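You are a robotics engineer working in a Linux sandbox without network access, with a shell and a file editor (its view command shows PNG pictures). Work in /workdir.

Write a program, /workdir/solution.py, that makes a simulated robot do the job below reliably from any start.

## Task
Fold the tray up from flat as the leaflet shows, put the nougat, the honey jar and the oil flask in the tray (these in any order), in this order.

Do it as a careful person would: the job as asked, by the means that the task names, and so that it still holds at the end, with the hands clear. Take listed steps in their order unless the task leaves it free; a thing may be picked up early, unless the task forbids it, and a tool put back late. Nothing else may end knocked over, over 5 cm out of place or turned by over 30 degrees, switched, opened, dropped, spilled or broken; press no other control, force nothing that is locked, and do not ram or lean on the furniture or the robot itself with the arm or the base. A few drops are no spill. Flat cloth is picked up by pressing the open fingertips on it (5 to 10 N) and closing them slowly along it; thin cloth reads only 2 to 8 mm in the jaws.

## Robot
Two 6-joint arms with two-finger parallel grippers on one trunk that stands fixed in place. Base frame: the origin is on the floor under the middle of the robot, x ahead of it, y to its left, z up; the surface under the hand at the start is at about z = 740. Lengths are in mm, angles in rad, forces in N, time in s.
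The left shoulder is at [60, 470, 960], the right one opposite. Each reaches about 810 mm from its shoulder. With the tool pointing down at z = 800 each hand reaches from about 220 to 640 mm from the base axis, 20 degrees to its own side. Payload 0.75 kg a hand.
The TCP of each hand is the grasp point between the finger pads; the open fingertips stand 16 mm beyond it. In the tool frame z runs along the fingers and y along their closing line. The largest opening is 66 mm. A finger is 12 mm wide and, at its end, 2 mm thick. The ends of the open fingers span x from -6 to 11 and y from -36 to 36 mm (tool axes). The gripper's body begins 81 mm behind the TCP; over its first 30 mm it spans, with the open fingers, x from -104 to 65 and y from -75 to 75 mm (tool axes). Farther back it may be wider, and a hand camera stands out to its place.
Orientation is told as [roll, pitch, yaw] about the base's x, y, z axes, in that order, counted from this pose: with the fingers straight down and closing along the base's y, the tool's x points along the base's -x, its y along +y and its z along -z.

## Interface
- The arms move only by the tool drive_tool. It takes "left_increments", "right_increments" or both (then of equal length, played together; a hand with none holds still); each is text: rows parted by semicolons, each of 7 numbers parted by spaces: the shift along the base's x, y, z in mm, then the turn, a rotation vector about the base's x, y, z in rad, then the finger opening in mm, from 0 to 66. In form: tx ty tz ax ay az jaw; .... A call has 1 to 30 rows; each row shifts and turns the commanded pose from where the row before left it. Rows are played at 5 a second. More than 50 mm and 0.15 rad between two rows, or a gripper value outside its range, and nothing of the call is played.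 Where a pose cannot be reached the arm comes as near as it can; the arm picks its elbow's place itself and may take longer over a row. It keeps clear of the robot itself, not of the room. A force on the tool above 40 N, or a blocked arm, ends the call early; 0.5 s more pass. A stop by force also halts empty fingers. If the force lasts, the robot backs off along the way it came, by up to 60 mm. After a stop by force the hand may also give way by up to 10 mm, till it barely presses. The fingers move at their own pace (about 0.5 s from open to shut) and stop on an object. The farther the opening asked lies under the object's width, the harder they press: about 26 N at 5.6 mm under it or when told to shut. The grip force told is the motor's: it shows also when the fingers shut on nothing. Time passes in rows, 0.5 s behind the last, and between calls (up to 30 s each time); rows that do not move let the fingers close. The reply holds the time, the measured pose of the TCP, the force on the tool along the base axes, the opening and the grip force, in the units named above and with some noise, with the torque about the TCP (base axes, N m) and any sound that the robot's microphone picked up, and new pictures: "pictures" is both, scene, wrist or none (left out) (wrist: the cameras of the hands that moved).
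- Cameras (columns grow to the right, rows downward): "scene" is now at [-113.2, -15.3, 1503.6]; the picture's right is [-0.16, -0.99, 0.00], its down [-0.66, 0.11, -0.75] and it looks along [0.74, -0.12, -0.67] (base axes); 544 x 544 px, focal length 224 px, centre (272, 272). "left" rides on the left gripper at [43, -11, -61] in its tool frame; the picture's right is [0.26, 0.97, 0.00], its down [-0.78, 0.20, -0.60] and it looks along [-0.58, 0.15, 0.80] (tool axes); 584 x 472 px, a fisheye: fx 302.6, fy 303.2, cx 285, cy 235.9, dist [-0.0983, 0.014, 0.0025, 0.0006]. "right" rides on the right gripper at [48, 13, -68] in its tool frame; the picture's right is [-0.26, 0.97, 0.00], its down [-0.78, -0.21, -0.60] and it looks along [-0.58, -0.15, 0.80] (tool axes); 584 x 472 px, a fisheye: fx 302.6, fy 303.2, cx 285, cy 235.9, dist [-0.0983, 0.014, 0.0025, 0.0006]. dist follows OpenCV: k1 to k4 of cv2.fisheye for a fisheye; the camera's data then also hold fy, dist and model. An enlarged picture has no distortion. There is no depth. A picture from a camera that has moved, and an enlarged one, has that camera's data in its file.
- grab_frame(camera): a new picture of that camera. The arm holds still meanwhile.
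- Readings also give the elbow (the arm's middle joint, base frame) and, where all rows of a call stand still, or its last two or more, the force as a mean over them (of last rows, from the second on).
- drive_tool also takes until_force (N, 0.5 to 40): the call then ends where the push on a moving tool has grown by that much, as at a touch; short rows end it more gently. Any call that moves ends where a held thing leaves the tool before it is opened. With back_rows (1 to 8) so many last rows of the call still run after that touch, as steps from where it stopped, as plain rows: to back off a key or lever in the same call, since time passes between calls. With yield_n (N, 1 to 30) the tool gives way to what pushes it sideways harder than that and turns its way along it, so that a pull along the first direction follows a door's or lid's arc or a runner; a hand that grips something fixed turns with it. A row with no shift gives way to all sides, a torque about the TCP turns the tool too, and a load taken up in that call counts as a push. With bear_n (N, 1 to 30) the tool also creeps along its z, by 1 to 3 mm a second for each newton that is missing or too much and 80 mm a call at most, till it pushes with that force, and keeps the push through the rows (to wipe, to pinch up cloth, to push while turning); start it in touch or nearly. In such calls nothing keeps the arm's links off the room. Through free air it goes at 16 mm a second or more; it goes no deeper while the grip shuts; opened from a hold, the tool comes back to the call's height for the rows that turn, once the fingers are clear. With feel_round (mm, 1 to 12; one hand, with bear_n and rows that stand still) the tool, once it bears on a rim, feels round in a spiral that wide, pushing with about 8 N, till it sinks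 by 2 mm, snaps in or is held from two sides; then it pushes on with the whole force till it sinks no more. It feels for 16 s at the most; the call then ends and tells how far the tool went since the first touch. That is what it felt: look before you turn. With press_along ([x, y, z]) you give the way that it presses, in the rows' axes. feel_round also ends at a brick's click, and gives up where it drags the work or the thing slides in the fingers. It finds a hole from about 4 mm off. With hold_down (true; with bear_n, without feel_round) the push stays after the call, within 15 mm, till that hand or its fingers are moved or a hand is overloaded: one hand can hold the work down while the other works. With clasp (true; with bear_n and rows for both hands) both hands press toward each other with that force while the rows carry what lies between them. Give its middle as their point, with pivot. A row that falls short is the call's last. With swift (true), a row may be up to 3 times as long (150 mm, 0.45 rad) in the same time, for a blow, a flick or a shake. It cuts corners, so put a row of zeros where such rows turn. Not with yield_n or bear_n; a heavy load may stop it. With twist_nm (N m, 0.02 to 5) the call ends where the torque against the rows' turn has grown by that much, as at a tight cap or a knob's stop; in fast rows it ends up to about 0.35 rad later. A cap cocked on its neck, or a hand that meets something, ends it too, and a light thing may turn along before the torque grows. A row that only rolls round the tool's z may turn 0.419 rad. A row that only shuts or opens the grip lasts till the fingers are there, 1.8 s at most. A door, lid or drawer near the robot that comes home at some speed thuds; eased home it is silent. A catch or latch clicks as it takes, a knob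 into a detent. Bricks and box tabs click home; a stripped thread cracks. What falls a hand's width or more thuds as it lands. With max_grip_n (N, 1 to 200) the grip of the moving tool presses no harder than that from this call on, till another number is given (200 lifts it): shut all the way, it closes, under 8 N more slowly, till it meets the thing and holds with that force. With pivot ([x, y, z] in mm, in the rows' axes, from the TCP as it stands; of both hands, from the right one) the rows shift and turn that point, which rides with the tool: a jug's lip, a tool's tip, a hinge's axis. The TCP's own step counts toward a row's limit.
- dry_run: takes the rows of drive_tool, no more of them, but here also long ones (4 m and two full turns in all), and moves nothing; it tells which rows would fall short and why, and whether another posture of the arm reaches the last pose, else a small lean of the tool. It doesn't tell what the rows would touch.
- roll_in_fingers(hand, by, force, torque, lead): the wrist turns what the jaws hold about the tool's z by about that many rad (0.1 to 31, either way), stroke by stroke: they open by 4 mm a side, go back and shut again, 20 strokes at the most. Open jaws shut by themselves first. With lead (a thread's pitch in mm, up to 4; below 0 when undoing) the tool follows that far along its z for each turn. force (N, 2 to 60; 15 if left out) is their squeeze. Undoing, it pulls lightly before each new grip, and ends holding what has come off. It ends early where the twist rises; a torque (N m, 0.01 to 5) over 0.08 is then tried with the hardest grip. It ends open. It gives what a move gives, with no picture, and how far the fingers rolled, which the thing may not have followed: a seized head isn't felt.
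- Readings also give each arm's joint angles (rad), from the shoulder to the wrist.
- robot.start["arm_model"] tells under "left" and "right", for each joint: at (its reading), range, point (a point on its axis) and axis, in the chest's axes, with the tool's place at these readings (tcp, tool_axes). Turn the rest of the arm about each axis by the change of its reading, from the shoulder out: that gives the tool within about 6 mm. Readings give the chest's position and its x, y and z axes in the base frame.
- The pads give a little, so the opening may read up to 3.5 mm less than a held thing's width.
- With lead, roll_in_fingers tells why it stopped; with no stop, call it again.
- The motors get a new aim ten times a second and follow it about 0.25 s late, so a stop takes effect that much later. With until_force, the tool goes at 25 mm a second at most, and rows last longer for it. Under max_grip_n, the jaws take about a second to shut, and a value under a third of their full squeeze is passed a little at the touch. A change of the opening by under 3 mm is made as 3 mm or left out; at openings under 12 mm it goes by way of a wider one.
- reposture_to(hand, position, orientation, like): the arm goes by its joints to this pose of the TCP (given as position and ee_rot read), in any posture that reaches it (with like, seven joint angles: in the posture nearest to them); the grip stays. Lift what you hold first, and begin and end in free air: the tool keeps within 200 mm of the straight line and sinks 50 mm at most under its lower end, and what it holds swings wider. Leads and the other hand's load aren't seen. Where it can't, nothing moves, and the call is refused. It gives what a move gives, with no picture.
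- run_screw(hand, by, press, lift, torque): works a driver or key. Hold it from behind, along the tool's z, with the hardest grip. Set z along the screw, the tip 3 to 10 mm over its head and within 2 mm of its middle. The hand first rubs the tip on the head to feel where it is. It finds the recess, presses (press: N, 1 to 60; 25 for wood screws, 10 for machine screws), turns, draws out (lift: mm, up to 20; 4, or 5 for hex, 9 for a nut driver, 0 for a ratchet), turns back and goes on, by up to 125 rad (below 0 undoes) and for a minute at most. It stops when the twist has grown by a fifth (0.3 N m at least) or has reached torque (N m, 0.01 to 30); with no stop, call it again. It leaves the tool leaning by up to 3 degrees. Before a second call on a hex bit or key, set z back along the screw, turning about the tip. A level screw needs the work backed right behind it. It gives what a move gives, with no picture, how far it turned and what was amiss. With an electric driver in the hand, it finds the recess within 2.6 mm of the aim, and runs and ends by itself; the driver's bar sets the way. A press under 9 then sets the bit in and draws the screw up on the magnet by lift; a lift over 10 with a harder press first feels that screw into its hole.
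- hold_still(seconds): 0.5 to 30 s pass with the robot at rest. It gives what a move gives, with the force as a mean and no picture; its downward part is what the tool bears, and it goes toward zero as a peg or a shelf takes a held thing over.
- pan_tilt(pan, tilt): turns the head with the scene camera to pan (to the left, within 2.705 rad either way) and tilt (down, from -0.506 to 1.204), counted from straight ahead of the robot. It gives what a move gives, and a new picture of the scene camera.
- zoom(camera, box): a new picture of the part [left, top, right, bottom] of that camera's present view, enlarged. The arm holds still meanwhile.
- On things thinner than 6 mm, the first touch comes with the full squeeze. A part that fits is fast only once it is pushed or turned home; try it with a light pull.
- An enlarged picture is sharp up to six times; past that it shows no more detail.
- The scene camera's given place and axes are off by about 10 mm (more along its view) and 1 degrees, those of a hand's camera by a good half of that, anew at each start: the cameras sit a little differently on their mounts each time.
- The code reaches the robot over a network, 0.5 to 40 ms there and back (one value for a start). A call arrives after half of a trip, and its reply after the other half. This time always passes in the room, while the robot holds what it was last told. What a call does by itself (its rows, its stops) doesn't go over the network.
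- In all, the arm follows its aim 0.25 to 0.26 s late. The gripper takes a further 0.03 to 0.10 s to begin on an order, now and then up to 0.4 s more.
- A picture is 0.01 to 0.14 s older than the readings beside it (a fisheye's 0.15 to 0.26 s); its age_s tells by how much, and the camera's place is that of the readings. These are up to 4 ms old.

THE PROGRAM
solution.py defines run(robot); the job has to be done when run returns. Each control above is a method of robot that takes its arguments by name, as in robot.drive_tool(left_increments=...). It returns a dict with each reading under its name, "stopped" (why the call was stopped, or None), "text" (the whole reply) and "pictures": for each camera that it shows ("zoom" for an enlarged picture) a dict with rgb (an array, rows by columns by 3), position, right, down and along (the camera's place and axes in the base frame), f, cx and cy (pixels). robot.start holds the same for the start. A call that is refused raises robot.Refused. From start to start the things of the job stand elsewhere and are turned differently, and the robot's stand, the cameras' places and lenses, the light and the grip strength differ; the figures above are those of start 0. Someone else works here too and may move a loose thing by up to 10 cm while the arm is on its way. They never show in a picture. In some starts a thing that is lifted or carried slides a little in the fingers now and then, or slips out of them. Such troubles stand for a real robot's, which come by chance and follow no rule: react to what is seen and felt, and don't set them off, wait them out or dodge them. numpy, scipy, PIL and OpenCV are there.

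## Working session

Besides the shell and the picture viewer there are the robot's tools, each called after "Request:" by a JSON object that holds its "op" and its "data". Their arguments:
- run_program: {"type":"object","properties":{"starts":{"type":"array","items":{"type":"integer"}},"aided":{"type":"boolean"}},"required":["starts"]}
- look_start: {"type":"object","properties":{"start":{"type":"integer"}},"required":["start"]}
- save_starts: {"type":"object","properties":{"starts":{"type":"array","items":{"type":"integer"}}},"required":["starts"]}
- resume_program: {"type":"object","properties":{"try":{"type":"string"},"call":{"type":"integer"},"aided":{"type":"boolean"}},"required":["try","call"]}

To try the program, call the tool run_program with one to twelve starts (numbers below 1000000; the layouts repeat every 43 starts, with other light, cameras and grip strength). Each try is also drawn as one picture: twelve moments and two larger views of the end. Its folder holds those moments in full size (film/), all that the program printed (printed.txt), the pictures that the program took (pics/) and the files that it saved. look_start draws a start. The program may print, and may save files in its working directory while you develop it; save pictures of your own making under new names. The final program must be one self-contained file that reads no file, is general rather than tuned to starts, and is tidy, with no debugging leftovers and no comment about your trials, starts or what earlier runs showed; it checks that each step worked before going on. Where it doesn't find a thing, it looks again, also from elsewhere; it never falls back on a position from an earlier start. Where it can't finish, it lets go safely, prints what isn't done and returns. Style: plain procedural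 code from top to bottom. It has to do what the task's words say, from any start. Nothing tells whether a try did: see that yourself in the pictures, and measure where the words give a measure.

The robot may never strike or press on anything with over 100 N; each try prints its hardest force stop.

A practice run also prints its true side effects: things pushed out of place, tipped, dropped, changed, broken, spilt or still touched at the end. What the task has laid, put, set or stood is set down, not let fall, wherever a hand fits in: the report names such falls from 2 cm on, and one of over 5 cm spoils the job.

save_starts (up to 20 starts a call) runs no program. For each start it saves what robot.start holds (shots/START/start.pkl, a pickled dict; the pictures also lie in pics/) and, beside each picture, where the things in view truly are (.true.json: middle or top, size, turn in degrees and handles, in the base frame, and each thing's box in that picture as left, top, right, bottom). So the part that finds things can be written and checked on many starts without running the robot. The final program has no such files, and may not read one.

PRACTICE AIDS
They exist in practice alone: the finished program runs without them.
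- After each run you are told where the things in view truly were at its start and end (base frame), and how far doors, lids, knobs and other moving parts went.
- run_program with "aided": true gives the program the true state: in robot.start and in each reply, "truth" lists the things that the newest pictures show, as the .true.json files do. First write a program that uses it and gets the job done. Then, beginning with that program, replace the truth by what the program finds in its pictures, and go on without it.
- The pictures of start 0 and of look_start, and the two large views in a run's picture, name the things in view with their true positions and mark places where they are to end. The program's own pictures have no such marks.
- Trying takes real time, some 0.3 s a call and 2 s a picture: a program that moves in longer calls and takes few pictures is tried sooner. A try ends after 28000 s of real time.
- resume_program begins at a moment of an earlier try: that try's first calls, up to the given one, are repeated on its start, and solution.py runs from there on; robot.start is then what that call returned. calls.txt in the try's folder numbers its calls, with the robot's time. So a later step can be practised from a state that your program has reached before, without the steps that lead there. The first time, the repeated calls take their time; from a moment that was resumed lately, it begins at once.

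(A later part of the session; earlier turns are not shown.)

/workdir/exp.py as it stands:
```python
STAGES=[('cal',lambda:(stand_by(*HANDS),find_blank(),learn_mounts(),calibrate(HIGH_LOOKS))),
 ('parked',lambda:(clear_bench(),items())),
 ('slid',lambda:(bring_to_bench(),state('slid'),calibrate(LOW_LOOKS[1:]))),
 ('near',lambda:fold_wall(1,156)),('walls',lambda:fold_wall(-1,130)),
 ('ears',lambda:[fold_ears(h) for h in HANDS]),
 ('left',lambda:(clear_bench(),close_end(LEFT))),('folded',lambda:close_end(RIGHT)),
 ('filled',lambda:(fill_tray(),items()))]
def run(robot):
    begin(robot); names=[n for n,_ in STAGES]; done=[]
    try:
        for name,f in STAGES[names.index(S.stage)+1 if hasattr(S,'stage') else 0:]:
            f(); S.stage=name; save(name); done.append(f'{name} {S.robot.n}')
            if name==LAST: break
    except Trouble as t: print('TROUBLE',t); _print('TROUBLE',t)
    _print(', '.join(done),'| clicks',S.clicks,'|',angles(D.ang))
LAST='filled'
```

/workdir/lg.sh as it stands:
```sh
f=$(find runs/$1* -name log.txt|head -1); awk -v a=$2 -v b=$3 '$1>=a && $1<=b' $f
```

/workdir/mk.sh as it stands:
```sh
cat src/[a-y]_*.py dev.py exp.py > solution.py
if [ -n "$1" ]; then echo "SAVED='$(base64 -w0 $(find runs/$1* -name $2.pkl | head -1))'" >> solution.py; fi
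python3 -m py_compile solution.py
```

Request:
{"op": "resume_program", "data": {"try": "runs/073_start14", "call": 325, "aided": true}}

```text
start 14: the program ran to its end; ended at 1035 s after 489 calls; force stops 0; side effects: none; picture: runs/074_start14/film.png
truly, at the start (base frame, mm): tray middle [375.0, 17.0, 741.0], turned -72.0 degrees; nougat middle [591.0, 193.0, 756.0], turned -134.0 degrees; tray inside top [379.0, 18.0, 743.0], turned -72.0 degrees; honey jar middle [378.0, 412.0, 772.0], turned -175.0 degrees; oil flask middle [362.0, -396.0, 803.0], turned -42.0 degrees; tray front wall middle [287.0, -12.0, 741.0], turned to 0.0 degrees (shut 90.0, open 0.0); tray right front ear middle [333.0, -149.0, 741.0], turned to 0.0 degrees (shut 90.0, open 0.0); tray left wall top middle [321.0, 183.0, 741.0], turned to 0.0 degrees (shut 90.0, open 0.0); tray left inner wall middle [312.0, 211.0, 741.0], turned to 0.0 degrees (shut 90.0, open 0.0); tray left outer wall middle [330.0, 155.0, 741.0], turned to 0.0 degrees (shut 90.0, open 0.0); tray left front ear middle [243.0, 126.0, 741.0], turned to 0.0 degrees (shut 90.0, open 0.0); tray right outer wall middle [421.0, -121.0, 741.0], turned to 0.0 degrees (shut 90.0, open 0.0); tray right wall top middle [430.0, -149.0, 741.0], turned to 0.0 degrees (shut 90.0, open 0.0); tray left back ear middle [418.0, 183.0, 741.0], turned to 0.0 degrees (shut 90.0, open 0.0); tray right inner wall middle [439.0, -177.0, 741.0], turned to 0.0 degrees (shut 90.0, open 0.0); tray right back ear middle [508.0, -92.0, 741.0], turned to 0.0 degrees (shut 90.0, open 0.0)
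truly, at the end (base frame, mm): tray middle [382.0, 1.0, 741.0], turned -89.0 degrees; nougat middle [384.0, 64.0, 759.0], turned 92.0 degrees; tray inside top [386.0, 1.0, 743.0], turned -89.0 degrees; honey jar middle [385.0, -8.0, 775.0], turned 110.0 degrees; oil flask middle [387.0, -69.0, 806.0], turned 33.0 degrees; tray left wall top middle [380.0, 117.0, 795.0], turned to 85.9 degrees (shut 90.0, open 0.0); tray right wall top middle [384.0, -114.0, 795.0], turned to 85.4 degrees (shut 90.0, open 0.0); tray left front ear middle [343.0, 116.0, 767.0], turned to 89.6 degrees (shut 90.0, open 0.0); tray left outer wall middle [380.0, 120.0, 768.0], turned to 89.5 degrees (shut 90.0, open 0.0); tray right outer wall middle [384.0, -117.0, 768.0], turned to 89.5 degrees (shut 90.0, open 0.0); tray left inner wall middle [380.0, 113.0, 769.0], turned to 93.3 degrees (shut 90.0, open 0.0); tray right inner wall middle [384.0, -110.0, 769.0], turned to 93.8 degrees (shut 90.0, open 0.0)
truly, parts that move: tray front wall turns from 90 (shut) to 0 (open) degrees: 0 at the start, 0 to 144.5 on the way, 89.4 at the end; tray right front ear turns from 90 (shut) to 0 (open) degrees: 0 at the start, -23.2 to 149.6 on the way, 89.6 at the end; tray left wall top turns from 90 (shut) to 0 (open) degrees: 0 at the start, -0.1 to 98.8 on the way, 85.9 at the end; tray left inner wall turns from 90 (shut) to 0 (open) degrees: 0 at the start, 0 to 109.2 on the way, 93.3 at the end; tray left outer wall turns from 90 (shut) to 0 (open) degrees: 0 at the start, -0.1 to 90.6 on the way, 89.5 at the end; tray left front ear turns from 90 (shut) to 0 (open) degrees: 0 at the start, -23.2 to 149.4 on the way, 89.6 at the end; tray right outer wall turns from 90 (shut) to 0 (open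) degrees: 0 at the start, -0.1 to 90.5 on the way, 89.5 at the end; tray right wall top turns from 90 (shut) to 0 (open) degrees: 0 at the start, 0 to 98.5 on the way, 85.4 at the end
ears 439, left 567, folded 683, filled 814 | clicks 4 | N=89 F=90 LN=90 LF=90 RN=90 RF=90 Lo=90 Lt=86 Li=93 Ro=90 Rt=85 Ri=94
```

```bash
cd /workdir && grep -E "^(ironed|ear |  #)" runs/074_start14/states.txt | head -12 | cut -c1-130; sh mk.sh
```

```text
ironed g1.1 #351 t419 tip [ 78 -56  33] F [5 2 2] w 25.0 F=91 LF=149 | tray 384 3 91 
ear #357 t425  F=73 LF=88 | tray 384 3 91 
ironed g1.7 #374 t454 tip [76 54 33] F [2 4 0] w 26.0 N=90 LN=149 LF=88 | tray 384 3 91 
ear #380 t461  N=84 LN=87 | tray 384 3 91 
ironed g1.3 #408 t507 tip [-78 -55  32] F [-3 -1  2] w 25.0 F=91 RF=149 | tray 385 1 91 
ear #414 t513  F=75 RF=86 | tray 385 1 91 
ironed g1.0 #431 t542 tip [-78  55  31] F [-4  4  2] w 24.6 N=90 RN=150 RF=86 | tray 385 1 91 
ear #437 t548  N=86 RN=88 | tray 385 1 91 
  # 531 heard: click, click
  # 646 heard: click, click
```

Request:
{"op": "run_program", "data": {"starts": [19,20,21,22,23,24,25,26], "aided": true}}

```text
start 19: the program ran to its end; ended at 1028 s after 813 calls; force stops 0; side effects: none; picture: runs/075_start19/film.png
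truly, at the start (base frame, mm): tray middle [431.0, -11.0, 741.0], turned -95.0 degrees; nougat middle [368.0, 302.0, 756.0], turned 43.0 degrees; tray inside top [435.0, -11.0, 743.0], turned -95.0 degrees; honey jar middle [270.0, 333.0, 772.0], turned 87.0 degrees; oil flask middle [550.0, -354.0, 803.0], turned 70.0 degrees; tray left front ear middle [353.0, 141.0, 741.0], turned to 0.0 degrees (shut 90.0, open 0.0); tray left outer wall middle [444.0, 134.0, 741.0], turned to 0.0 degrees (shut 90.0, open 0.0); tray left wall top middle [447.0, 164.0, 741.0], turned to 0.0 degrees (shut 90.0, open 0.0); tray front wall middle [339.0, -2.0, 741.0], turned to 0.0 degrees (shut 90.0, open 0.0); tray left inner wall middle [449.0, 193.0, 741.0], turned to 0.0 degrees (shut 90.0, open 0.0); tray right front ear middle [327.0, -147.0, 741.0], turned to 0.0 degrees (shut 90.0, open 0.0); tray left back ear middle [535.0, 125.0, 741.0], turned to 0.0 degrees (shut 90.0, open 0.0); tray right outer wall middle [419.0, -155.0, 741.0], turned to 0.0 degrees (shut 90.0, open 0.0); tray back wall middle [524.0, -19.0, 741.0], turned to 0.0 degrees (shut 90.0, open 0.0); tray right wall top middle [416.0, -185.0, 741.0], turned to 0.0 degrees (shut 90.0, open 0.0); tray right inner wall middle [414.0, -214.0, 741.0], turned to 0.0 degrees (shut 90.0, open 0.0)
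truly, at the end (base frame, mm): tray middle [386.0, -6.0, 741.0], turned -90.0 degrees; nougat middle [387.0, 56.0, 759.0], turned -91.0 degrees; tray inside top [390.0, -6.0, 743.0], turned -90.0 degrees; honey jar middle [388.0, -19.0, 775.0], turned 28.0 degrees; oil flask middle [390.0, -79.0, 806.0], turned 145.0 degrees; tray right wall top middle [386.0, -122.0, 795.0], turned to 86.0 degrees (shut 90.0, open 0.0); tray left wall top middle [386.0, 109.0, 795.0], turned to 84.0 degrees (shut 90.0, open 0.0); tray right outer wall middle [386.0, -125.0, 768.0], turned to 89.5 degrees (shut 90.0, open 0.0); tray right inner wall middle [386.0, -118.0, 769.0], turned to 93.3 degrees (shut 90.0, open 0.0); tray left outer wall middle [386.0, 112.0, 768.0], turned to 89.5 degrees (shut 90.0, open 0.0); tray left inner wall middle [386.0, 105.0, 769.0], turned to 95.2 degrees (shut 90.0, open 0.0)
truly, parts that move: tray left front ear turns from 90 (shut) to 0 (open) degrees: 0 at the start, -22.3 to 148.7 on the way, 89.6 at the end; tray left outer wall turns from 90 (shut) to 0 (open) degrees: 0 at the start, -0.1 to 90.5 on the way, 89.5 at the end; tray left wall top turns from 90 (shut) to 0 (open) degrees: 0 at the start, 0 to 99 on the way, 84 at the end; tray front wall turns from 90 (shut) to 0 (open) degrees: 0 at the start, 0 to 144.1 on the way, 89.4 at the end; tray left inner wall turns from 90 (shut) to 0 (open) degrees: 0 at the start, -0.1 to 110.2 on the way, 95.2 at the end; tray right front ear turns from 90 (shut) to 0 (open) degrees: 0 at the start, -22.3 to 148.4 on the way, 89.6 at the end; tray left back ear turns from 90 (shut) to 0 (open) degrees: 0 at the start, 0 to 148.4 on the way, 89.6 at the end; tray right outer wall turns from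 90 (shut) to 0 (open) degrees: 0 at the start, -0.1 to 90.5 on the way, 89.5 at the end
cal 26, parked 125, slid 167, near 257, walls 343, ears 459, left 581, folded 705, filled 813 | clicks 4 | N=89 F=90 LN=90 LF=90 RN=90 RF=90 Lo=90 Lt=84 Li=95 Ro=90 Rt=86 Ri=93

start 20: the program ran to its end; ended at 994 s after 784 calls; force stops 0; side effects: none; picture: runs/075_start20/film.png
truly, at the start (base frame, mm): tray middle [450.0, 17.0, 741.0], turned -87.0 degrees; nougat middle [642.0, 266.0, 756.0], turned 144.0 degrees; tray inside top [454.0, 17.0, 743.0], turned -87.0 degrees; honey jar middle [455.0, 302.0, 772.0], turned -25.0 degrees; oil flask middle [338.0, -251.0, 803.0], turned 47.0 degrees; tray left inner wall middle [441.0, 221.0, 741.0], turned to 0.0 degrees (shut 90.0, open 0.0); tray left wall top middle [442.0, 192.0, 741.0], turned to 0.0 degrees (shut 90.0, open 0.0); tray left front ear middle [352.0, 157.0, 741.0], turned to 0.0 degrees (shut 90.0, open 0.0); tray left outer wall middle [444.0, 162.0, 741.0], turned to 0.0 degrees (shut 90.0, open 0.0); tray right front ear middle [365.0, -131.0, 741.0], turned to 0.0 degrees (shut 90.0, open 0.0); tray front wall middle [357.0, 13.0, 741.0], turned to 0.0 degrees (shut 90.0, open 0.0); tray left back ear middle [535.0, 165.0, 741.0], turned to 0.0 degrees (shut 90.0, open 0.0); tray right outer wall middle [456.0, -128.0, 741.0], turned to 0.0 degrees (shut 90.0, open 0.0); tray right wall top middle [458.0, -158.0, 741.0], turned to 0.0 degrees (shut 90.0, open 0.0); tray right inner wall middle [459.0, -187.0, 741.0], turned to 0.0 degrees (shut 90.0, open 0.0); tray back wall middle [543.0, 21.0, 741.0], turned to 0.0 degrees (shut 90.0, open 0.0)
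truly, at the end (base frame, mm): tray middle [379.0, 2.0, 741.0], turned -90.0 degrees; nougat middle [380.0, 62.0, 759.0], turned 91.0 degrees; tray inside top [383.0, 2.0, 743.0], turned -90.0 degrees; honey jar middle [382.0, -8.0, 775.0], turned -84.0 degrees; oil flask middle [384.0, -70.0, 806.0], turned 92.0 degrees; tray left wall top middle [378.0, 118.0, 795.0], turned to 84.6 degrees (shut 90.0, open 0.0); tray right wall top middle [380.0, -113.0, 795.0], turned to 85.8 degrees (shut 90.0, open 0.0); tray left front ear middle [341.0, 117.0, 767.0], turned to 89.6 degrees (shut 90.0, open 0.0); tray left outer wall middle [378.0, 121.0, 768.0], turned to 89.5 degrees (shut 90.0, open 0.0); tray left inner wall middle [378.0, 114.0, 769.0], turned to 94.6 degrees (shut 90.0, open 0.0); tray right outer wall middle [380.0, -116.0, 768.0], turned to 89.5 degrees (shut 90.0, open 0.0); tray right inner wall middle [380.0, -109.0, 769.0], turned to 93.4 degrees (shut 90.0, open 0.0)
truly, parts that move: tray left inner wall turns from 90 (shut) to 0 (open) degrees: 0 at the start, 0 to 111.3 on the way, 94.6 at the end; tray left wall top turns from 90 (shut) to 0 (open) degrees: 0 at the start, 0 to 98.9 on the way, 84.6 at the end; tray left front ear turns from 90 (shut) to 0 (open) degrees: 0 at the start, -18.8 to 149.3 on the way, 89.6 at the end; tray left outer wall turns from 90 (shut) to 0 (open) degrees: 0 at the start, -0.1 to 90.6 on the way, 89.5 at the end; tray right front ear turns from 90 (shut) to 0 (open) degrees: 0 at the start, -18.8 to 148.9 on the way, 89.6 at the end; tray front wall turns from 90 (shut) to 0 (open) degrees: 0 at the start, 0 to 142.9 on the way, 89.4 at the end; tray left back ear turns from 90 (shut) to 0 (open) degrees: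 0 at the start, 0 to 148.6 on the way, 89.6 at the end; tray right outer wall turns from 90 (shut) to 0 (open) degrees: 0 at the start, -0.1 to 90.5 on the way, 89.5 at the end
cal 26, parked 97, slid 145, near 228, walls 309, ears 423, left 545, folded 665, filled 784 | clicks 4 | N=89 F=90 LN=90 LF=90 RN=90 RF=90 Lo=90 Lt=85 Li=95 Ro=90 Rt=86 Ri=93

start 21: the program ran to its end; ended at 1107 s after 875 calls; force stops 0; side effects: none; picture: runs/075_start21/film.png
truly, at the start (base frame, mm): tray middle [455.0, -6.0, 741.0], turned 101.0 degrees; nougat middle [403.0, 299.0, 756.0], turned -116.0 degrees; tray inside top [451.0, -7.0, 743.0], turned 101.0 degrees; honey jar middle [279.0, 229.0, 772.0], turned 29.0 degrees; oil flask middle [490.0, -342.0, 803.0], turned 129.0 degrees; tray right back ear middle [338.0, 118.0, 741.0], turned to 0.0 degrees (shut 90.0, open 0.0); tray right outer wall middle [428.0, 136.0, 741.0], turned to 0.0 degrees (shut 90.0, open 0.0); tray right wall top middle [422.0, 166.0, 741.0], turned to 0.0 degrees (shut 90.0, open 0.0); tray right inner wall middle [417.0, 194.0, 741.0], turned to 0.0 degrees (shut 90.0, open 0.0); tray back wall middle [363.0, -24.0, 741.0], turned to 0.0 degrees (shut 90.0, open 0.0); tray left back ear middle [392.0, -165.0, 741.0], turned to 0.0 degrees (shut 90.0, open 0.0); tray right front ear middle [518.0, 153.0, 741.0], turned to 0.0 degrees (shut 90.0, open 0.0); tray left outer wall middle [482.0, -149.0, 741.0], turned to 0.0 degrees (shut 90.0, open 0.0); tray left wall top middle [488.0, -178.0, 741.0], turned to 0.0 degrees (shut 90.0, open 0.0); tray left inner wall middle [493.0, -207.0, 741.0], turned to 0.0 degrees (shut 90.0, open 0.0); tray front wall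 middle [547.0, 11.0, 741.0], turned to 0.0 degrees (shut 90.0, open 0.0)
truly, at the end (base frame, mm): tray middle [388.0, 4.0, 741.0], turned 93.0 degrees; nougat middle [386.0, 66.0, 759.0], turned -86.0 degrees; tray inside top [384.0, 3.0, 743.0], turned 93.0 degrees; honey jar middle [391.0, -7.0, 775.0], turned -12.0 degrees; oil flask middle [394.0, -69.0, 806.0], turned -152.0 degrees; tray right wall top middle [382.0, 119.0, 795.0], turned to 85.4 degrees (shut 90.0, open 0.0); tray left wall top middle [395.0, -111.0, 795.0], turned to 84.3 degrees (shut 90.0, open 0.0); tray right outer wall middle [382.0, 122.0, 768.0], turned to 89.5 degrees (shut 90.0, open 0.0); tray right inner wall middle [382.0, 115.0, 769.0], turned to 93.8 degrees (shut 90.0, open 0.0); tray left outer wall middle [395.0, -115.0, 768.0], turned to 89.5 degrees (shut 90.0, open 0.0); tray left inner wall middle [394.0, -108.0, 769.0], turned to 94.9 degrees (shut 90.0, open 0.0)
truly, parts that move: tray right back ear turns from 90 (shut) to 0 (open) degrees: 0 at the start, -22.9 to 149 on the way, 89.6 at the end; tray right outer wall turns from 90 (shut) to 0 (open) degrees: 0 at the start, -0.1 to 90.6 on the way, 89.5 at the end; tray right wall top turns from 90 (shut) to 0 (open) degrees: 0 at the start, -0.1 to 98.4 on the way, 85.4 at the end; tray right inner wall turns from 90 (shut) to 0 (open) degrees: 0 at the start, 0 to 110.8 on the way, 93.8 at the end; tray back wall turns from 90 (shut) to 0 (open) degrees: 0 at the start, 0 to 144.4 on the way, 89.4 at the end; tray left back ear turns from 90 (shut) to 0 (open) degrees: 0 at the start, -22.9 to 148.7 on the way, 89.6 at the end; tray right front ear turns from 90 (shut) to 0 (open) degrees: 0 at the start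, 0 to 147.3 on the way, 89.6 at the end; tray left outer wall turns from 90 (shut) to 0 (open) degrees: 0 at the start, -0.1 to 90.5 on the way, 89.5 at the end
cal 26, parked 132, slid 193, near 286, walls 375, ears 492, left 640, folded 760, filled 875 | clicks 4 | N=89 F=90 LN=90 LF=90 RN=90 RF=90 Lo=90 Lt=85 Li=94 Ro=90 Rt=84 Ri=95

start 22: the program ran to its end; ended at 1078 s after 831 calls; force stops 0; side effects: none; picture: runs/075_start22/film.png
truly, at the start (base frame, mm): tray middle [384.0, -53.0, 741.0], turned 99.0 degrees; nougat middle [358.0, 336.0, 756.0], turned 138.0 degrees; tray inside top [380.0, -54.0, 743.0], turned 99.0 degrees; honey jar middle [372.0, 229.0, 772.0], turned -158.0 degrees; oil flask middle [603.0, -315.0, 803.0], turned 22.0 degrees; tray right inner wall middle [353.0, 149.0, 741.0], turned to 0.0 degrees (shut 90.0, open 0.0); tray right wall top middle [358.0, 120.0, 741.0], turned to 0.0 degrees (shut 90.0, open 0.0); tray right outer wall middle [362.0, 90.0, 741.0], turned to 0.0 degrees (shut 90.0, open 0.0); tray right back ear middle [272.0, 75.0, 741.0], turned to 0.0 degrees (shut 90.0, open 0.0); tray right front ear middle [453.0, 104.0, 741.0], turned to 0.0 degrees (shut 90.0, open 0.0); tray back wall middle [292.0, -68.0, 741.0], turned to 0.0 degrees (shut 90.0, open 0.0); tray left back ear middle [316.0, -210.0, 741.0], turned to 0.0 degrees (shut 90.0, open 0.0); tray left outer wall middle [407.0, -197.0, 741.0], turned to 0.0 degrees (shut 90.0, open 0.0); tray left wall top middle [411.0, -226.0, 741.0], turned to 0.0 degrees (shut 90.0, open 0.0); tray front wall middle [476.0, -39.0, 741.0], turned to 0.0 degrees (shut 90.0, open 0.0); tray left inner wall middle [416.0,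 -255.0, 741.0], turned to 0.0 degrees (shut 90.0, open 0.0)
truly, at the end (base frame, mm): tray middle [391.0, -4.0, 741.0], turned 91.0 degrees; nougat middle [390.0, 59.0, 759.0], turned 91.0 degrees; tray inside top [387.0, -4.0, 743.0], turned 91.0 degrees; honey jar middle [393.0, -14.0, 775.0], turned 158.0 degrees; oil flask middle [396.0, -76.0, 806.0], turned 99.0 degrees; tray right wall top middle [388.0, 111.0, 795.0], turned to 85.0 degrees (shut 90.0, open 0.0); tray left wall top middle [393.0, -119.0, 795.0], turned to 86.1 degrees (shut 90.0, open 0.0); tray right outer wall middle [388.0, 115.0, 768.0], turned to 89.5 degrees (shut 90.0, open 0.0); tray right inner wall middle [388.0, 107.0, 769.0], turned to 94.2 degrees (shut 90.0, open 0.0); tray left outer wall middle [393.0, -122.0, 768.0], turned to 89.5 degrees (shut 90.0, open 0.0); tray left inner wall middle [393.0, -115.0, 769.0], turned to 93.1 degrees (shut 90.0, open 0.0)
truly, parts that move: tray right inner wall turns from 90 (shut) to 0 (open) degrees: 0 at the start, 0 to 112.1 on the way, 94.2 at the end; tray right wall top turns from 90 (shut) to 0 (open) degrees: 0 at the start, 0 to 98.7 on the way, 85 at the end; tray right outer wall turns from 90 (shut) to 0 (open) degrees: 0 at the start, -0.1 to 90.5 on the way, 89.5 at the end; tray right back ear turns from 90 (shut) to 0 (open) degrees: 0 at the start, -25.4 to 147.7 on the way, 89.6 at the end; tray right front ear turns from 90 (shut) to 0 (open) degrees: 0 at the start, 0 to 147.9 on the way, 89.6 at the end; tray back wall turns from 90 (shut) to 0 (open) degrees: 0 at the start, 0 to 145.3 on the way, 89.4 at the end; tray left back ear turns from 90 (shut) to 0 (open) degrees: 0 at the start, -25.4 to 149.7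 on the way, 89.6 at the end; tray left outer wall turns from 90 (shut) to 0 (open) degrees: 0 at the start, -0.1 to 90.5 on the way, 89.5 at the end
cal 26, parked 139, slid 186, near 273, walls 359, ears 476, left 602, folded 722, filled 831 | clicks 4 | N=89 F=90 LN=90 LF=90 RN=90 RF=90 Lo=90 Lt=85 Li=94 Ro=90 Rt=86 Ri=93

start 23: the program ran to its end; ended at 1248 s after 989 calls; force stops 0; side effects: none; picture: runs/075_start23/film.png
truly, at the start (base frame, mm): tray middle [487.0, 22.0, 741.0], turned -72.0 degrees; nougat middle [394.0, 479.0, 756.0], turned 16.0 degrees; tray inside top [490.0, 23.0, 743.0], turned -72.0 degrees; honey jar middle [507.0, 349.0, 772.0], turned -61.0 degrees; oil flask middle [319.0, -185.0, 803.0], turned 27.0 degrees; tray front wall middle [398.0, -7.0, 741.0], turned to 0.0 degrees (shut 90.0, open 0.0); tray right front ear middle [443.0, -144.0, 741.0], turned to 0.0 degrees (shut 90.0, open 0.0); tray left front ear middle [355.0, 131.0, 741.0], turned to 0.0 degrees (shut 90.0, open 0.0); tray left inner wall middle [424.0, 216.0, 741.0], turned to 0.0 degrees (shut 90.0, open 0.0); tray left wall top middle [433.0, 188.0, 741.0], turned to 0.0 degrees (shut 90.0, open 0.0); tray left outer wall middle [442.0, 160.0, 741.0], turned to 0.0 degrees (shut 90.0, open 0.0); tray right outer wall middle [531.0, -117.0, 741.0], turned to 0.0 degrees (shut 90.0, open 0.0); tray left back ear middle [530.0, 187.0, 741.0], turned to 0.0 degrees (shut 90.0, open 0.0); tray right wall top middle [540.0, -145.0, 741.0], turned to 0.0 degrees (shut 90.0, open 0.0); tray right inner wall middle [549.0, -173.0, 741.0], turned to 0.0 degrees (shut 90.0, open 0.0); tray back wall middle [575.0, 50.0, 741.0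], turned to 0.0 degrees (shut 90.0, open 0.0)
truly, at the end (base frame, mm): tray middle [382.0, -3.0, 741.0], turned -90.0 degrees; nougat middle [384.0, 62.0, 759.0], turned -89.0 degrees; tray inside top [386.0, -3.0, 743.0], turned -90.0 degrees; honey jar middle [389.0, -13.0, 775.0], turned -140.0 degrees; oil flask middle [376.0, -307.0, 760.0], turned -16.0 degrees; tray right wall top middle [383.0, -118.0, 795.0], turned to 86.0 degrees (shut 90.0, open 0.0); tray right outer wall middle [383.0, -122.0, 768.0], turned to 89.5 degrees (shut 90.0, open 0.0); tray right front ear middle [345.0, -119.0, 767.0], turned to 89.6 degrees (shut 90.0, open 0.0); tray right inner wall middle [383.0, -115.0, 769.0], turned to 93.2 degrees (shut 90.0, open 0.0); tray right back ear middle [420.0, -118.0, 767.0], turned to 89.6 degrees (shut 90.0, open 0.0); tray front wall middle [315.0, -4.0, 768.0], turned to 89.4 degrees (shut 90.0, open 0.0); tray left wall top middle [381.0, 112.0, 795.0], turned to 85.4 degrees (shut 90.0, open 0.0); tray back wall middle [449.0, -3.0, 768.0], turned to 89.4 degrees (shut 90.0, open 0.0); tray left outer wall middle [381.0, 115.0, 768.0], turned to 89.5 degrees (shut 90.0, open 0.0); tray left inner wall middle [381.0, 108.0, 769.0], turned to 93.8 degrees (shut 90.0, open 0.0)
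truly, parts that move: tray front wall turns from 90 (shut) to 0 (open) degrees: 0 at the start, 0 to 144.5 on the way, 89.4 at the end; tray right front ear turns from 90 (shut) to 0 (open) degrees: 0 at the start, -23.4 to 149.6 on the way, 89.6 at the end; tray left front ear turns from 90 (shut) to 0 (open) degrees: 0 at the start, -23.4 to 148.8 on the way, 89.6 at the end; tray left inner wall turns from 90 (shut) to 0 (open) degrees: 0 at the start, -0.5 to 111.3 on the way, 93.8 at the end; tray left wall top turns from 90 (shut) to 0 (open) degrees: 0 at the start, 0 to 98.4 on the way, 85.4 at the end; tray left outer wall turns from 90 (shut) to 0 (open) degrees: 0 at the start, -0.1 to 90.6 on the way, 89.5 at the end; tray right outer wall turns from 90 (shut) to 0 (open) degrees: 0 at the start, -0.1 to 90.5 on the way, 89.5 at the end; tray left back ear turns from 90 (shut) to 0 (open) degrees: 0 at the start, -0.1 to 148.5 on the way, 89.6 at the end
TROUBLE the oil flask is not in the tray
cal 26, parked 92, slid 159, near 249, walls 336, ears 451, left 592, folded 707 | clicks 4 | N=89 F=89 LN=90 LF=90 RN=90 RF=90 Lo=90 Lt=85 Li=94 Ro=90 Rt=86 Ri=93

start 24: the program ran to its end; ended at 1072 s after 855 calls; force stops 0; side effects: none; picture: runs/075_start24/film.png
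truly, at the start (base frame, mm): tray middle [366.0, 77.0, 741.0], turned 76.0 degrees; nougat middle [520.0, 386.0, 756.0], turned 134.0 degrees; tray inside top [362.0, 78.0, 743.0], turned 76.0 degrees; honey jar middle [318.0, 337.0, 772.0], turned -127.0 degrees; oil flask middle [495.0, -254.0, 803.0], turned -61.0 degrees; tray left outer wall middle [332.0, -63.0, 741.0], turned to 0.0 degrees (shut 90.0, open 0.0); tray left wall top middle [325.0, -92.0, 741.0], turned to 0.0 degrees (shut 90.0, open 0.0); tray left front ear middle [421.0, -85.0, 741.0], turned to 0.0 degrees (shut 90.0, open 0.0); tray left back ear middle [243.0, -41.0, 741.0], turned to 0.0 degrees (shut 90.0, open 0.0); tray left inner wall middle [318.0, -121.0, 741.0], turned to 0.0 degrees (shut 90.0, open 0.0); tray front wall middle [457.0, 55.0, 741.0], turned to 0.0 degrees (shut 90.0, open 0.0); tray back wall middle [276.0, 99.0, 741.0], turned to 0.0 degrees (shut 90.0, open 0.0); tray right back ear middle [311.0, 240.0, 741.0], turned to 0.0 degrees (shut 90.0, open 0.0); tray right wall top middle [407.0, 247.0, 741.0], turned to 0.0 degrees (shut 90.0, open 0.0); tray right inner wall middle [414.0, 276.0, 741.0], turned to 0.0 degrees (shut 90.0, open 0.0); tray right outer wall middle [400.0, 218.0, 741.0], turned to 0.0 degrees (shut 90.0, open 0.0)
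truly, at the end (base frame, mm): tray middle [377.0, -6.0, 741.0], turned 91.0 degrees; nougat middle [377.0, 55.0, 759.0], turned 90.0 degrees; tray inside top [373.0, -6.0, 743.0], turned 91.0 degrees; honey jar middle [378.0, -21.0, 775.0], turned 172.0 degrees; oil flask middle [379.0, -78.0, 806.0], turned 0.0 degrees; tray left wall top middle [378.0, -121.0, 795.0], turned to 86.1 degrees (shut 90.0, open 0.0); tray right wall top middle [376.0, 109.0, 795.0], turned to 85.9 degrees (shut 90.0, open 0.0); tray left outer wall middle [378.0, -125.0, 768.0], turned to 89.5 degrees (shut 90.0, open 0.0); tray right outer wall middle [376.0, 112.0, 768.0], turned to 89.5 degrees (shut 90.0, open 0.0); tray right back ear middle [339.0, 109.0, 767.0], turned to 89.6 degrees (shut 90.0, open 0.0); tray left inner wall middle [378.0, -117.0, 769.0], turned to 93.1 degrees (shut 90.0, open 0.0); tray right inner wall middle [376.0, 105.0, 769.0], turned to 93.3 degrees (shut 90.0, open 0.0)
truly, parts that move: tray left outer wall turns from 90 (shut) to 0 (open) degrees: 0 at the start, -0.1 to 90.5 on the way, 89.5 at the end; tray left wall top turns from 90 (shut) to 0 (open) degrees: 0 at the start, -0.1 to 98.7 on the way, 86.1 at the end; tray left front ear turns from 90 (shut) to 0 (open) degrees: 0 at the start, -2.6 to 148.1 on the way, 89.6 at the end; tray left back ear turns from 90 (shut) to 0 (open) degrees: 0 at the start, -24.6 to 149.8 on the way, 89.6 at the end; tray left inner wall turns from 90 (shut) to 0 (open) degrees: 0 at the start, 0 to 111.2 on the way, 93.1 at the end; tray front wall turns from 90 (shut) to 0 (open) degrees: 0 at the start, 0 to 135.7 on the way, 89.8 at the end; tray back wall turns from 90 (shut) to 0 (open) degrees: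 0 at the start, 0 to 145 on the way, 89.8 at the end; tray right back ear turns from 90 (shut) to 0 (open) degrees: 0 at the start, -24.6 to 149.3 on the way, 89.6 at the end
cal 26, parked 136, slid 187, near 278, walls 368, ears 487, left 617, folded 735, filled 855 | clicks 4 | N=90 F=90 LN=90 LF=90 RN=90 RF=90 Lo=90 Lt=86 Li=93 Ro=90 Rt=86 Ri=93

start 25: the program ran to its end; ended at 1078 s after 830 calls; force stops 0; side effects: none; picture: runs/075_start25/film.png
truly, at the start (base frame, mm): tray middle [441.0, -68.0, 741.0], turned -82.0 degrees; nougat middle [473.0, 284.0, 756.0], turned 11.0 degrees; tray inside top [445.0, -67.0, 743.0], turned -82.0 degrees; honey jar middle [374.0, 256.0, 772.0], turned 113.0 degrees; oil flask middle [388.0, -321.0, 803.0], turned 112.0 degrees; tray front wall middle [349.0, -81.0, 741.0], turned to 0.0 degrees (shut 90.0, open 0.0); tray right front ear middle [371.0, -224.0, 741.0], turned to 0.0 degrees (shut 90.0, open 0.0); tray right outer wall middle [462.0, -211.0, 741.0], turned to 0.0 degrees (shut 90.0, open 0.0); tray right wall top middle [467.0, -241.0, 741.0], turned to 0.0 degrees (shut 90.0, open 0.0); tray left front ear middle [329.0, 62.0, 741.0], turned to 0.0 degrees (shut 90.0, open 0.0); tray right inner wall middle [471.0, -270.0, 741.0], turned to 0.0 degrees (shut 90.0, open 0.0); tray back wall middle [533.0, -54.0, 741.0], turned to 0.0 degrees (shut 90.0, open 0.0); tray left outer wall middle [420.0, 76.0, 741.0], turned to 0.0 degrees (shut 90.0, open 0.0); tray right back ear middle [553.0, -197.0, 741.0], turned to 0.0 degrees (shut 90.0, open 0.0); tray left inner wall middle [412.0, 134.0, 741.0], turned to 0.0 degrees (shut 90.0, open 0.0); tray left wall top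 middle [416.0, 105.0, 741.0], turned to 0.0 degrees (shut 90.0, open 0.0)
truly, at the end (base frame, mm): tray middle [390.0, -1.0, 741.0], turned -89.0 degrees; nougat middle [390.0, 58.0, 759.0], turned -89.0 degrees; tray inside top [394.0, -1.0, 743.0], turned -89.0 degrees; honey jar middle [391.0, -12.0, 775.0], turned 56.0 degrees; oil flask middle [394.0, -72.0, 806.0], turned 173.0 degrees; tray left wall top middle [389.0, 114.0, 795.0], turned to 85.7 degrees (shut 90.0, open 0.0); tray right wall top middle [392.0, -117.0, 795.0], turned to 86.3 degrees (shut 90.0, open 0.0); tray left front ear middle [352.0, 113.0, 767.0], turned to 89.6 degrees (shut 90.0, open 0.0); tray left outer wall middle [389.0, 117.0, 768.0], turned to 89.5 degrees (shut 90.0, open 0.0); tray left inner wall middle [389.0, 110.0, 769.0], turned to 93.5 degrees (shut 90.0, open 0.0); tray right outer wall middle [392.0, -120.0, 768.0], turned to 89.5 degrees (shut 90.0, open 0.0); tray right inner wall middle [392.0, -113.0, 769.0], turned to 92.9 degrees (shut 90.0, open 0.0)
truly, parts that move: tray front wall turns from 90 (shut) to 0 (open) degrees: 0 at the start, 0 to 144.6 on the way, 89.4 at the end; tray right front ear turns from 90 (shut) to 0 (open) degrees: 0 at the start, -23.6 to 149.6 on the way, 89.6 at the end; tray right outer wall turns from 90 (shut) to 0 (open) degrees: 0 at the start, -0.1 to 90.5 on the way, 89.5 at the end; tray right wall top turns from 90 (shut) to 0 (open) degrees: 0 at the start, 0 to 98.4 on the way, 86.3 at the end; tray left front ear turns from 90 (shut) to 0 (open) degrees: 0 at the start, -23.6 to 149.5 on the way, 89.6 at the end; tray right inner wall turns from 90 (shut) to 0 (open) degrees: 0 at the start, 0 to 109.6 on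 the way, 92.9 at the end; tray back wall turns from 90 (shut) to 0 (open) degrees: 0 at the start, 0 to 131.6 on the way, 89.4 at the end; tray left outer wall turns from 90 (shut) to 0 (open) degrees: 0 at the start, -0.1 to 90.5 on the way, 89.5 at the end
cal 26, parked 131, slid 179, near 268, walls 352, ears 470, left 594, folded 718, filled 830 | clicks 4 | N=89 F=89 LN=90 LF=90 RN=90 RF=90 Lo=90 Lt=86 Li=94 Ro=90 Rt=86 Ri=93

start 26: the program ran to its end; ended at 1069 s after 826 calls; force stops 0; side effects: none; picture: runs/075_start26/film.png
truly, at the start (base frame, mm): tray middle [456.0, 141.0, 741.0], turned 101.0 degrees; nougat middle [409.0, 444.0, 756.0], turned -177.0 degrees; tray inside top [452.0, 140.0, 743.0], turned 101.0 degrees; honey jar middle [650.0, 389.0, 772.0], turned -99.0 degrees; oil flask middle [667.0, -238.0, 803.0], turned -16.0 degrees; tray left back ear middle [392.0, -18.0, 741.0], turned to 0.0 degrees (shut 90.0, open 0.0); tray back wall middle [365.0, 124.0, 741.0], turned to 0.0 degrees (shut 90.0, open 0.0); tray left outer wall middle [483.0, -1.0, 741.0], turned to 0.0 degrees (shut 90.0, open 0.0); tray left wall top middle [488.0, -31.0, 741.0], turned to 0.0 degrees (shut 90.0, open 0.0); tray left inner wall middle [494.0, -60.0, 741.0], turned to 0.0 degrees (shut 90.0, open 0.0); tray right inner wall middle [419.0, 342.0, 741.0], turned to 0.0 degrees (shut 90.0, open 0.0); tray right wall top middle [424.0, 313.0, 741.0], turned to 0.0 degrees (shut 90.0, open 0.0); tray right outer wall middle [430.0, 284.0, 741.0], turned to 0.0 degrees (shut 90.0, open 0.0); tray left front ear middle [573.0, 16.0, 741.0], turned to 0.0 degrees (shut 90.0, open 0.0); tray right back ear middle [340.0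, 266.0, 741.0], turned to 0.0 degrees (shut 90.0, open 0.0); tray right front ear middle [520.0, 300.0, 741.0], turned to 0.0 degrees (shut 90.0, open 0.0)
truly, at the end (base frame, mm): tray middle [395.0, 17.0, 741.0], turned 93.0 degrees; nougat middle [393.0, 79.0, 759.0], turned 94.0 degrees; tray inside top [391.0, 17.0, 743.0], turned 93.0 degrees; honey jar middle [397.0, 8.0, 775.0], turned -169.0 degrees; oil flask middle [401.0, -54.0, 806.0], turned 63.0 degrees; tray right wall top middle [388.0, 132.0, 795.0], turned to 84.7 degrees (shut 90.0, open 0.0); tray left wall top middle [402.0, -98.0, 795.0], turned to 85.8 degrees (shut 90.0, open 0.0); tray right outer wall middle [388.0, 135.0, 768.0], turned to 89.5 degrees (shut 90.0, open 0.0); tray right inner wall middle [388.0, 128.0, 769.0], turned to 94.5 degrees (shut 90.0, open 0.0); tray left outer wall middle [402.0, -101.0, 768.0], turned to 89.5 degrees (shut 90.0, open 0.0); tray left inner wall middle [401.0, -94.0, 769.0], turned to 93.4 degrees (shut 90.0, open 0.0)
truly, parts that move: tray left back ear turns from 90 (shut) to 0 (open) degrees: 0 at the start, -24.3 to 151.4 on the way, 89.6 at the end; tray back wall turns from 90 (shut) to 0 (open) degrees: 0 at the start, 0 to 144.8 on the way, 89.4 at the end; tray left outer wall turns from 90 (shut) to 0 (open) degrees: 0 at the start, -0.1 to 90.5 on the way, 89.5 at the end; tray left wall top turns from 90 (shut) to 0 (open) degrees: 0 at the start, -1.7 to 99 on the way, 85.8 at the end; tray left inner wall turns from 90 (shut) to 0 (open) degrees: 0 at the start, 0 to 110.3 on the way, 93.4 at the end; tray right inner wall turns from 90 (shut) to 0 (open) degrees: 0 at the start, 0 to 111.1 on the way, 94.5 at the end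; tray right wall top turns from 90 (shut) to 0 (open) degrees: 0 at the start, -0.1 to 98.6 on the way, 84.7 at the end; tray right outer wall turns from 90 (shut) to 0 (open) degrees: 0 at the start, -0.1 to 90.5 on the way, 89.5 at the end
cal 26, parked 65, slid 158, near 245, walls 326, ears 442, left 560, folded 717, filled 826 | clicks 4 | N=89 F=89 LN=90 LF=90 RN=90 RF=90 Lo=90 Lt=85 Li=94 Ro=90 Rt=86 Ri=93
```

```bash
cd /workdir && awk '/CHECKPOINT folded/{p=1} p' runs/075_start23/states.txt | cut -c1-170 | head -40; sh lg.sh 075_start23 775 830 | cut -c1-190
```

```text
CHECKPOINT folded 707
took g4.0 #724 t943 tip [483 -16   9] F [1 2 1] w 45.9  | tray 385 -4 90 
set True #744 t966 tip [62 -1  5] F [ 0 -1  6] w 46.0  | tray 385 -4 90 
took g23.5 #765 t993 tip [ 492 -183   30] F [ 0 -2  0] w 51.1  | tray 382 -3 90 
set True #784 t1017 tip [-11  -1  29] F [ 1 -1 11] w 51.1  | tray 382 -3 90 
took g23.0 #803 t1043 tip [-482   59   57] F [ 0 -1  1] w 38.2  | tray 382 -3 90 
  # 806 row 13 (right hand): the held thing left the tool; the commanded pose is n
set False #807 t1049 tip [-296   32   81] F [ 0 -1  2] w 0.6  | tray 382 -3 90 
TROUBLE the oil flask is not in the tray
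775 stand_down l n2 aim 385 -15 41 err -0.9 0.4 -2.4 rot 0.2 0.2 -0.2 F 0 0 0 | -5 7 -0 jaw 0 51.1 23 
776 stand_down l n1 aim 385 -15 39 err 0.3 1.0 -1.5 rot 0.2 -0.1 0.1 F 0 0 0 | 4 -5 -3 jaw 0 51.1 23 
777 stand_down l n1 aim 385 -15 37 err 1.2 -0.4 -0.2 rot -0.3 -0.3 0.2 F 0 0 0 | -1 1 -0 jaw 0 51.1 23 
778 stand_down l n1 aim 385 -15 35 err -0.1 -0.1 0.3 rot -0.1 -0.1 -0.1 F 0 0 0 | -3 4 -0 jaw 0 51.1 23 
779 stand_down l n1 aim 385 -15 33 err -0.4 0.3 -0.7 rot 0.0 0.2 -0.1 F 0 0 0 | -6 7 -1 jaw 0 51.1 24 
780 stand_down l n1 aim 385 -15 31 err -0.3 0.6 -0.5 rot 0.1 0.0 -0.1 F 0 0 0 | 1 -1 0 jaw 0 51.1 22 
781 stand_down l n1 aim 385 -15 29 err -0.6 0.8 0.4 rot 0.1 0.2 0.5 F 0 0 0 | -4 6 1 jaw 0 51.1 23 
782 stand_down l n1 aim 385 -15 27 err 1.1 -1.4 2.4 rot -0.1 -0.1 0.3 F 0 0 0 | -6 8 3 jaw 0 51.1 23 
783 stand_down l n2 aim 385 -15 25 err 1.5 -2.3 4.3 rot -0.7 -0.2 0.2 F 0 0 0 | 1 1 11 jaw 0 51.1 24 
784 > set True #784 t1017 tip [-11  -1  29] F [ 1 -1 11] w 51.1  | tray 382 -3 90 
785 move_item l n4 aim -11 -1 29 err 1.7 0.9 -3.2 rot -0.0 -0.2 -0.4 F 0 0 0 | -1 -1 2 jaw 66 66.0 0 
786 rise l n10 aim 386 -16 185 err 0.4 -2.5 -9.9 rot 0.5 0.2 -0.2 F 0 0 0 | 0 -2 -3 jaw 66 66.0 0 
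787 stand_by l n19 aim 330 240 400 err 4.7 -5.5 16.4 rot 2.1 -1.2 -0.7 F 0 0 0 | -0 -1 -3 jaw 66 66.0 0 
787 stand_by r n2 aim 330 -240 400 err -0.8 0.1 0.4 rot -0.1 0.3 0.3 F 0 0 0 | 3 2 1 jaw 66 66.0 0 
788 search scene [  0.8 380.   -8.    1.6]
790 spot nougat scene 0.46 [384.  60.] 88 [np.float64(0.46), np.float64(0.45)]
790 spot honey jar scene 0.59 [390. -16.] 0 [np.float64(0.58), np.float64(0.59), np.float64(0.59)]
790 spot oil flask scene 0.69 [ 332. -488.] 0 [np.float64(0.67), np.float64(0.69), np.float64(0.65)]
791 swing r n12 aim 332 -488 185 err -6.0 0.4 1.8 rot 0.6 0.4 0.4 F 0 0 0 | 0 0 3 jaw 66 66.0 0 
792 approach r n4 aim 332 -488 149 err -2.0 -0.3 -2.1 rot 0.3 0.2 -0.1 F 0 0 0 | 1 -1 3 jaw 66 66.0 0 
794 spot oil flask right 0.67 [ 333. -488.] 0 [np.float64(0.6), np.float64(0.49), np.float64(0.46)]
794 plan oil flask namespace(hand='right', yaw=0, lean=15, place=array([386.1, -77.9,  61. ]), last_yaw=np.float64(90.64328232897856))
795 take r n2 aim 333 -488 135 err -2.4 -0.6 -2.3 rot 0.0 0.3 -0.1 F 0 0 0 | 1 -0 2 jaw 66 66.0 0 
796 take r n1 aim 333 -488 135 err -3.0 0.6 -3.1 rot -0.1 0.5 -0.2 F 0 0 0 | 1 0 -3 jaw 66 66.0 0 
797 take r n1 aim 333 -488 135 err -0.5 1.0 1.5 rot 0.0 -0.2 0.4 F 0 0 0 | 1 -0 -3 jaw 66 66.0 0 
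798 take r n1 aim 333 -488 135 err 0.7 0.5 -0.5 rot 0.1 -0.2 0.1 F 0 0 0 | -3 1 -1 jaw 66 66.0 0 
799 take r n13 aim 333 -488 58 err 1.4 0.4 1.3 rot 0.0 -0.1 0.2 F 0 0 0 | 1 1 3 jaw 66 66.0 0 
800 take r n1 aim 333 -488 58 err 0.0 -1.2 0.0 rot -0.4 -0.1 0.1 F 0 0 0 | 0 0 2 jaw 66 66.0 0 
801 take r n10 aim -483 58 58 err 1.0 1.4 -1.0 rot 0.2 -0.2 -0.0 F 0 0 0 | -0 -1 2 jaw 0 38.2 24 
803 > took g23.0 #803 t1043 tip [-482   59   57] F [ 0 -1  1] w 38.2  | tray 382 -3 90 
804 swing r n4 aim 332 -488 82 err -0.5 -0.0 -0.4 rot -0.1 -0.0 -0.0 F 0 0 0 | 0 0 -7 jaw 0 38.2 23 
805 carry r n1 aim 332 -488 82 err -0.2 -0.2 0.7 rot -0.1 -0.0 -0.0 F 0 0 0 | -2 0 -5 jaw 0 38.2 23 
806 >   # 806 row 13 (right hand): the held thing left the tool; the commanded pose is n
806 swing r n18 aim 367 -219 82 err -11.2 -82.6 -0.9 rot 0.3 0.2 -17.9 F 0 0 0 | 0 0 2 jaw 0 0.6 0 STOP
807 > set False #807 t1049 tip [-296   32   81] F [ 0 -1  2] w 0.6  | tray 382 -3 90 
808 move_item r n4 aim -296 32 81 err -0.6 -0.0 -0.1 rot 0.0 0.1 -0.1 F 0 0 0 | -1 1 0 jaw 55 54.6 0 
809 rise r n7 aim 356 -303 185 err -0.6 -1.2 -1.5 rot -0.1 0.0 -0.0 F 0 0 0 | 0 -1 -3 jaw 55 54.6 0 
810 stand_by l n2 aim 330 240 400 err -0.6 2.1 -2.3 rot 0.2 -0.0 0.2 F 0 0 0 | 6 -4 3 jaw 66 66.0 0 
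810 stand_by r n10 aim 330 -240 400 err 5.0 3.2 -4.1 rot -1.1 0.3 0.1 F 0 0 0 | -4 -4 -4 jaw 66 65.5 0 
811 search scene [  0.8 380.   -8.    1.6]
813 spot nougat scene 0.46 [384.  60.] 88 [np.float64(0.46), np.float64(0.45)]
813 spot honey jar scene 0.58 [390. -16.] 0 [np.float64(0.57), np.float64(0.58), np.float64(0.58)]
813 spot oil flask scene 0.1 [ 324. -328.] 0 [np.float64(0.09), np.float64(0.1), np.float64(0.09)]
813 spot oil flask scene 0 None 0 []
814 survey l n8 aim 380 300 230 err -3.2 1.0 -0.9 rot -0.7 0.8 -0.1 F 0 0 0 | -0 -0 2 jaw 66 66.0 0 
816 spot oil flask left 0.23 [ 366. -215.] 0 [np.float64(0.22), np.float64(0.1), np.float64(0.22)]
817 stand_by l n8 aim 330 240 400 err 1.8 -0.6 -2.4 rot 0.6 -0.2 -0.1 F 0 0 0 | -4 4 -4 jaw 66 66.0 0 
818 swing r n11 aim 366 -215 185 err -1.4 1.7 -0.4 rot -0.4 0.7 0.1 F 0 0 0 | 0 1 3 jaw 66 65.5 0 
819 approach r n3 aim 366 -215 149 err -1.1 -0.3 -3.9 rot -0.2 0.8 0.5 F 0 0 0 | 1 0 2 jaw 66 65.5 0 
820 approach r n1 aim 366 -215 149 err -0.4 -1.3 -4.6 rot -0.1 0.3 -0.2 F 0 0 0 | 3 4 -0 jaw 66 65.5 0 
821 approach r n1 aim 366 -215 149 err -1.2 -1.8 -2.8 rot -0.4 0.1 -0.4 F 0 0 0 | -0 -2 -4 jaw 66 65.5 0 
822 approach r n1 aim 366 -215 149 err -0.0 -0.1 0.2 rot -0.3 0.0 -0.0 F 0 0 0 | -1 -0 -4 jaw 66 65.5 0 
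824 spot oil flask right 0.28 [ 346. -329.] 0 [np.float64(0.19), np.float64(0.25), np.float64(0.28)]
825 rise r n5 aim 366 -215 185 err 0.8 0.3 0.5 rot 0.2 -0.1 0.0 F 0 0 0 | -0 -0 -3 jaw 66 65.5 0 
826 swing r n4 aim 346 -329 185 err 2.1 2.6 4.5 rot 0.5 -0.5 0.3 F 0 0 0 | 4 1 -0 jaw 66 65.5 0 
827 approach r n4 aim 346 -329 149 err -2.3 -1.4 -0.1 rot -0.1 0.0 -0.3 F 0 0 0 | 0 0 3 jaw 66 65.5 0 
829 spot oil flask right 0.2 [ 343. -303.] 0 [np.float64(0.18), np.float64(0.13), np.float64(0.17)]
830 rise r n5 aim 344 -331 185 err -2.7 -2.3 -1.9 rot -0.5 0.3 0.2 F 0 0 0 | -0 1 -5 jaw 66 65.5 0 
830 plan oil flask None
```

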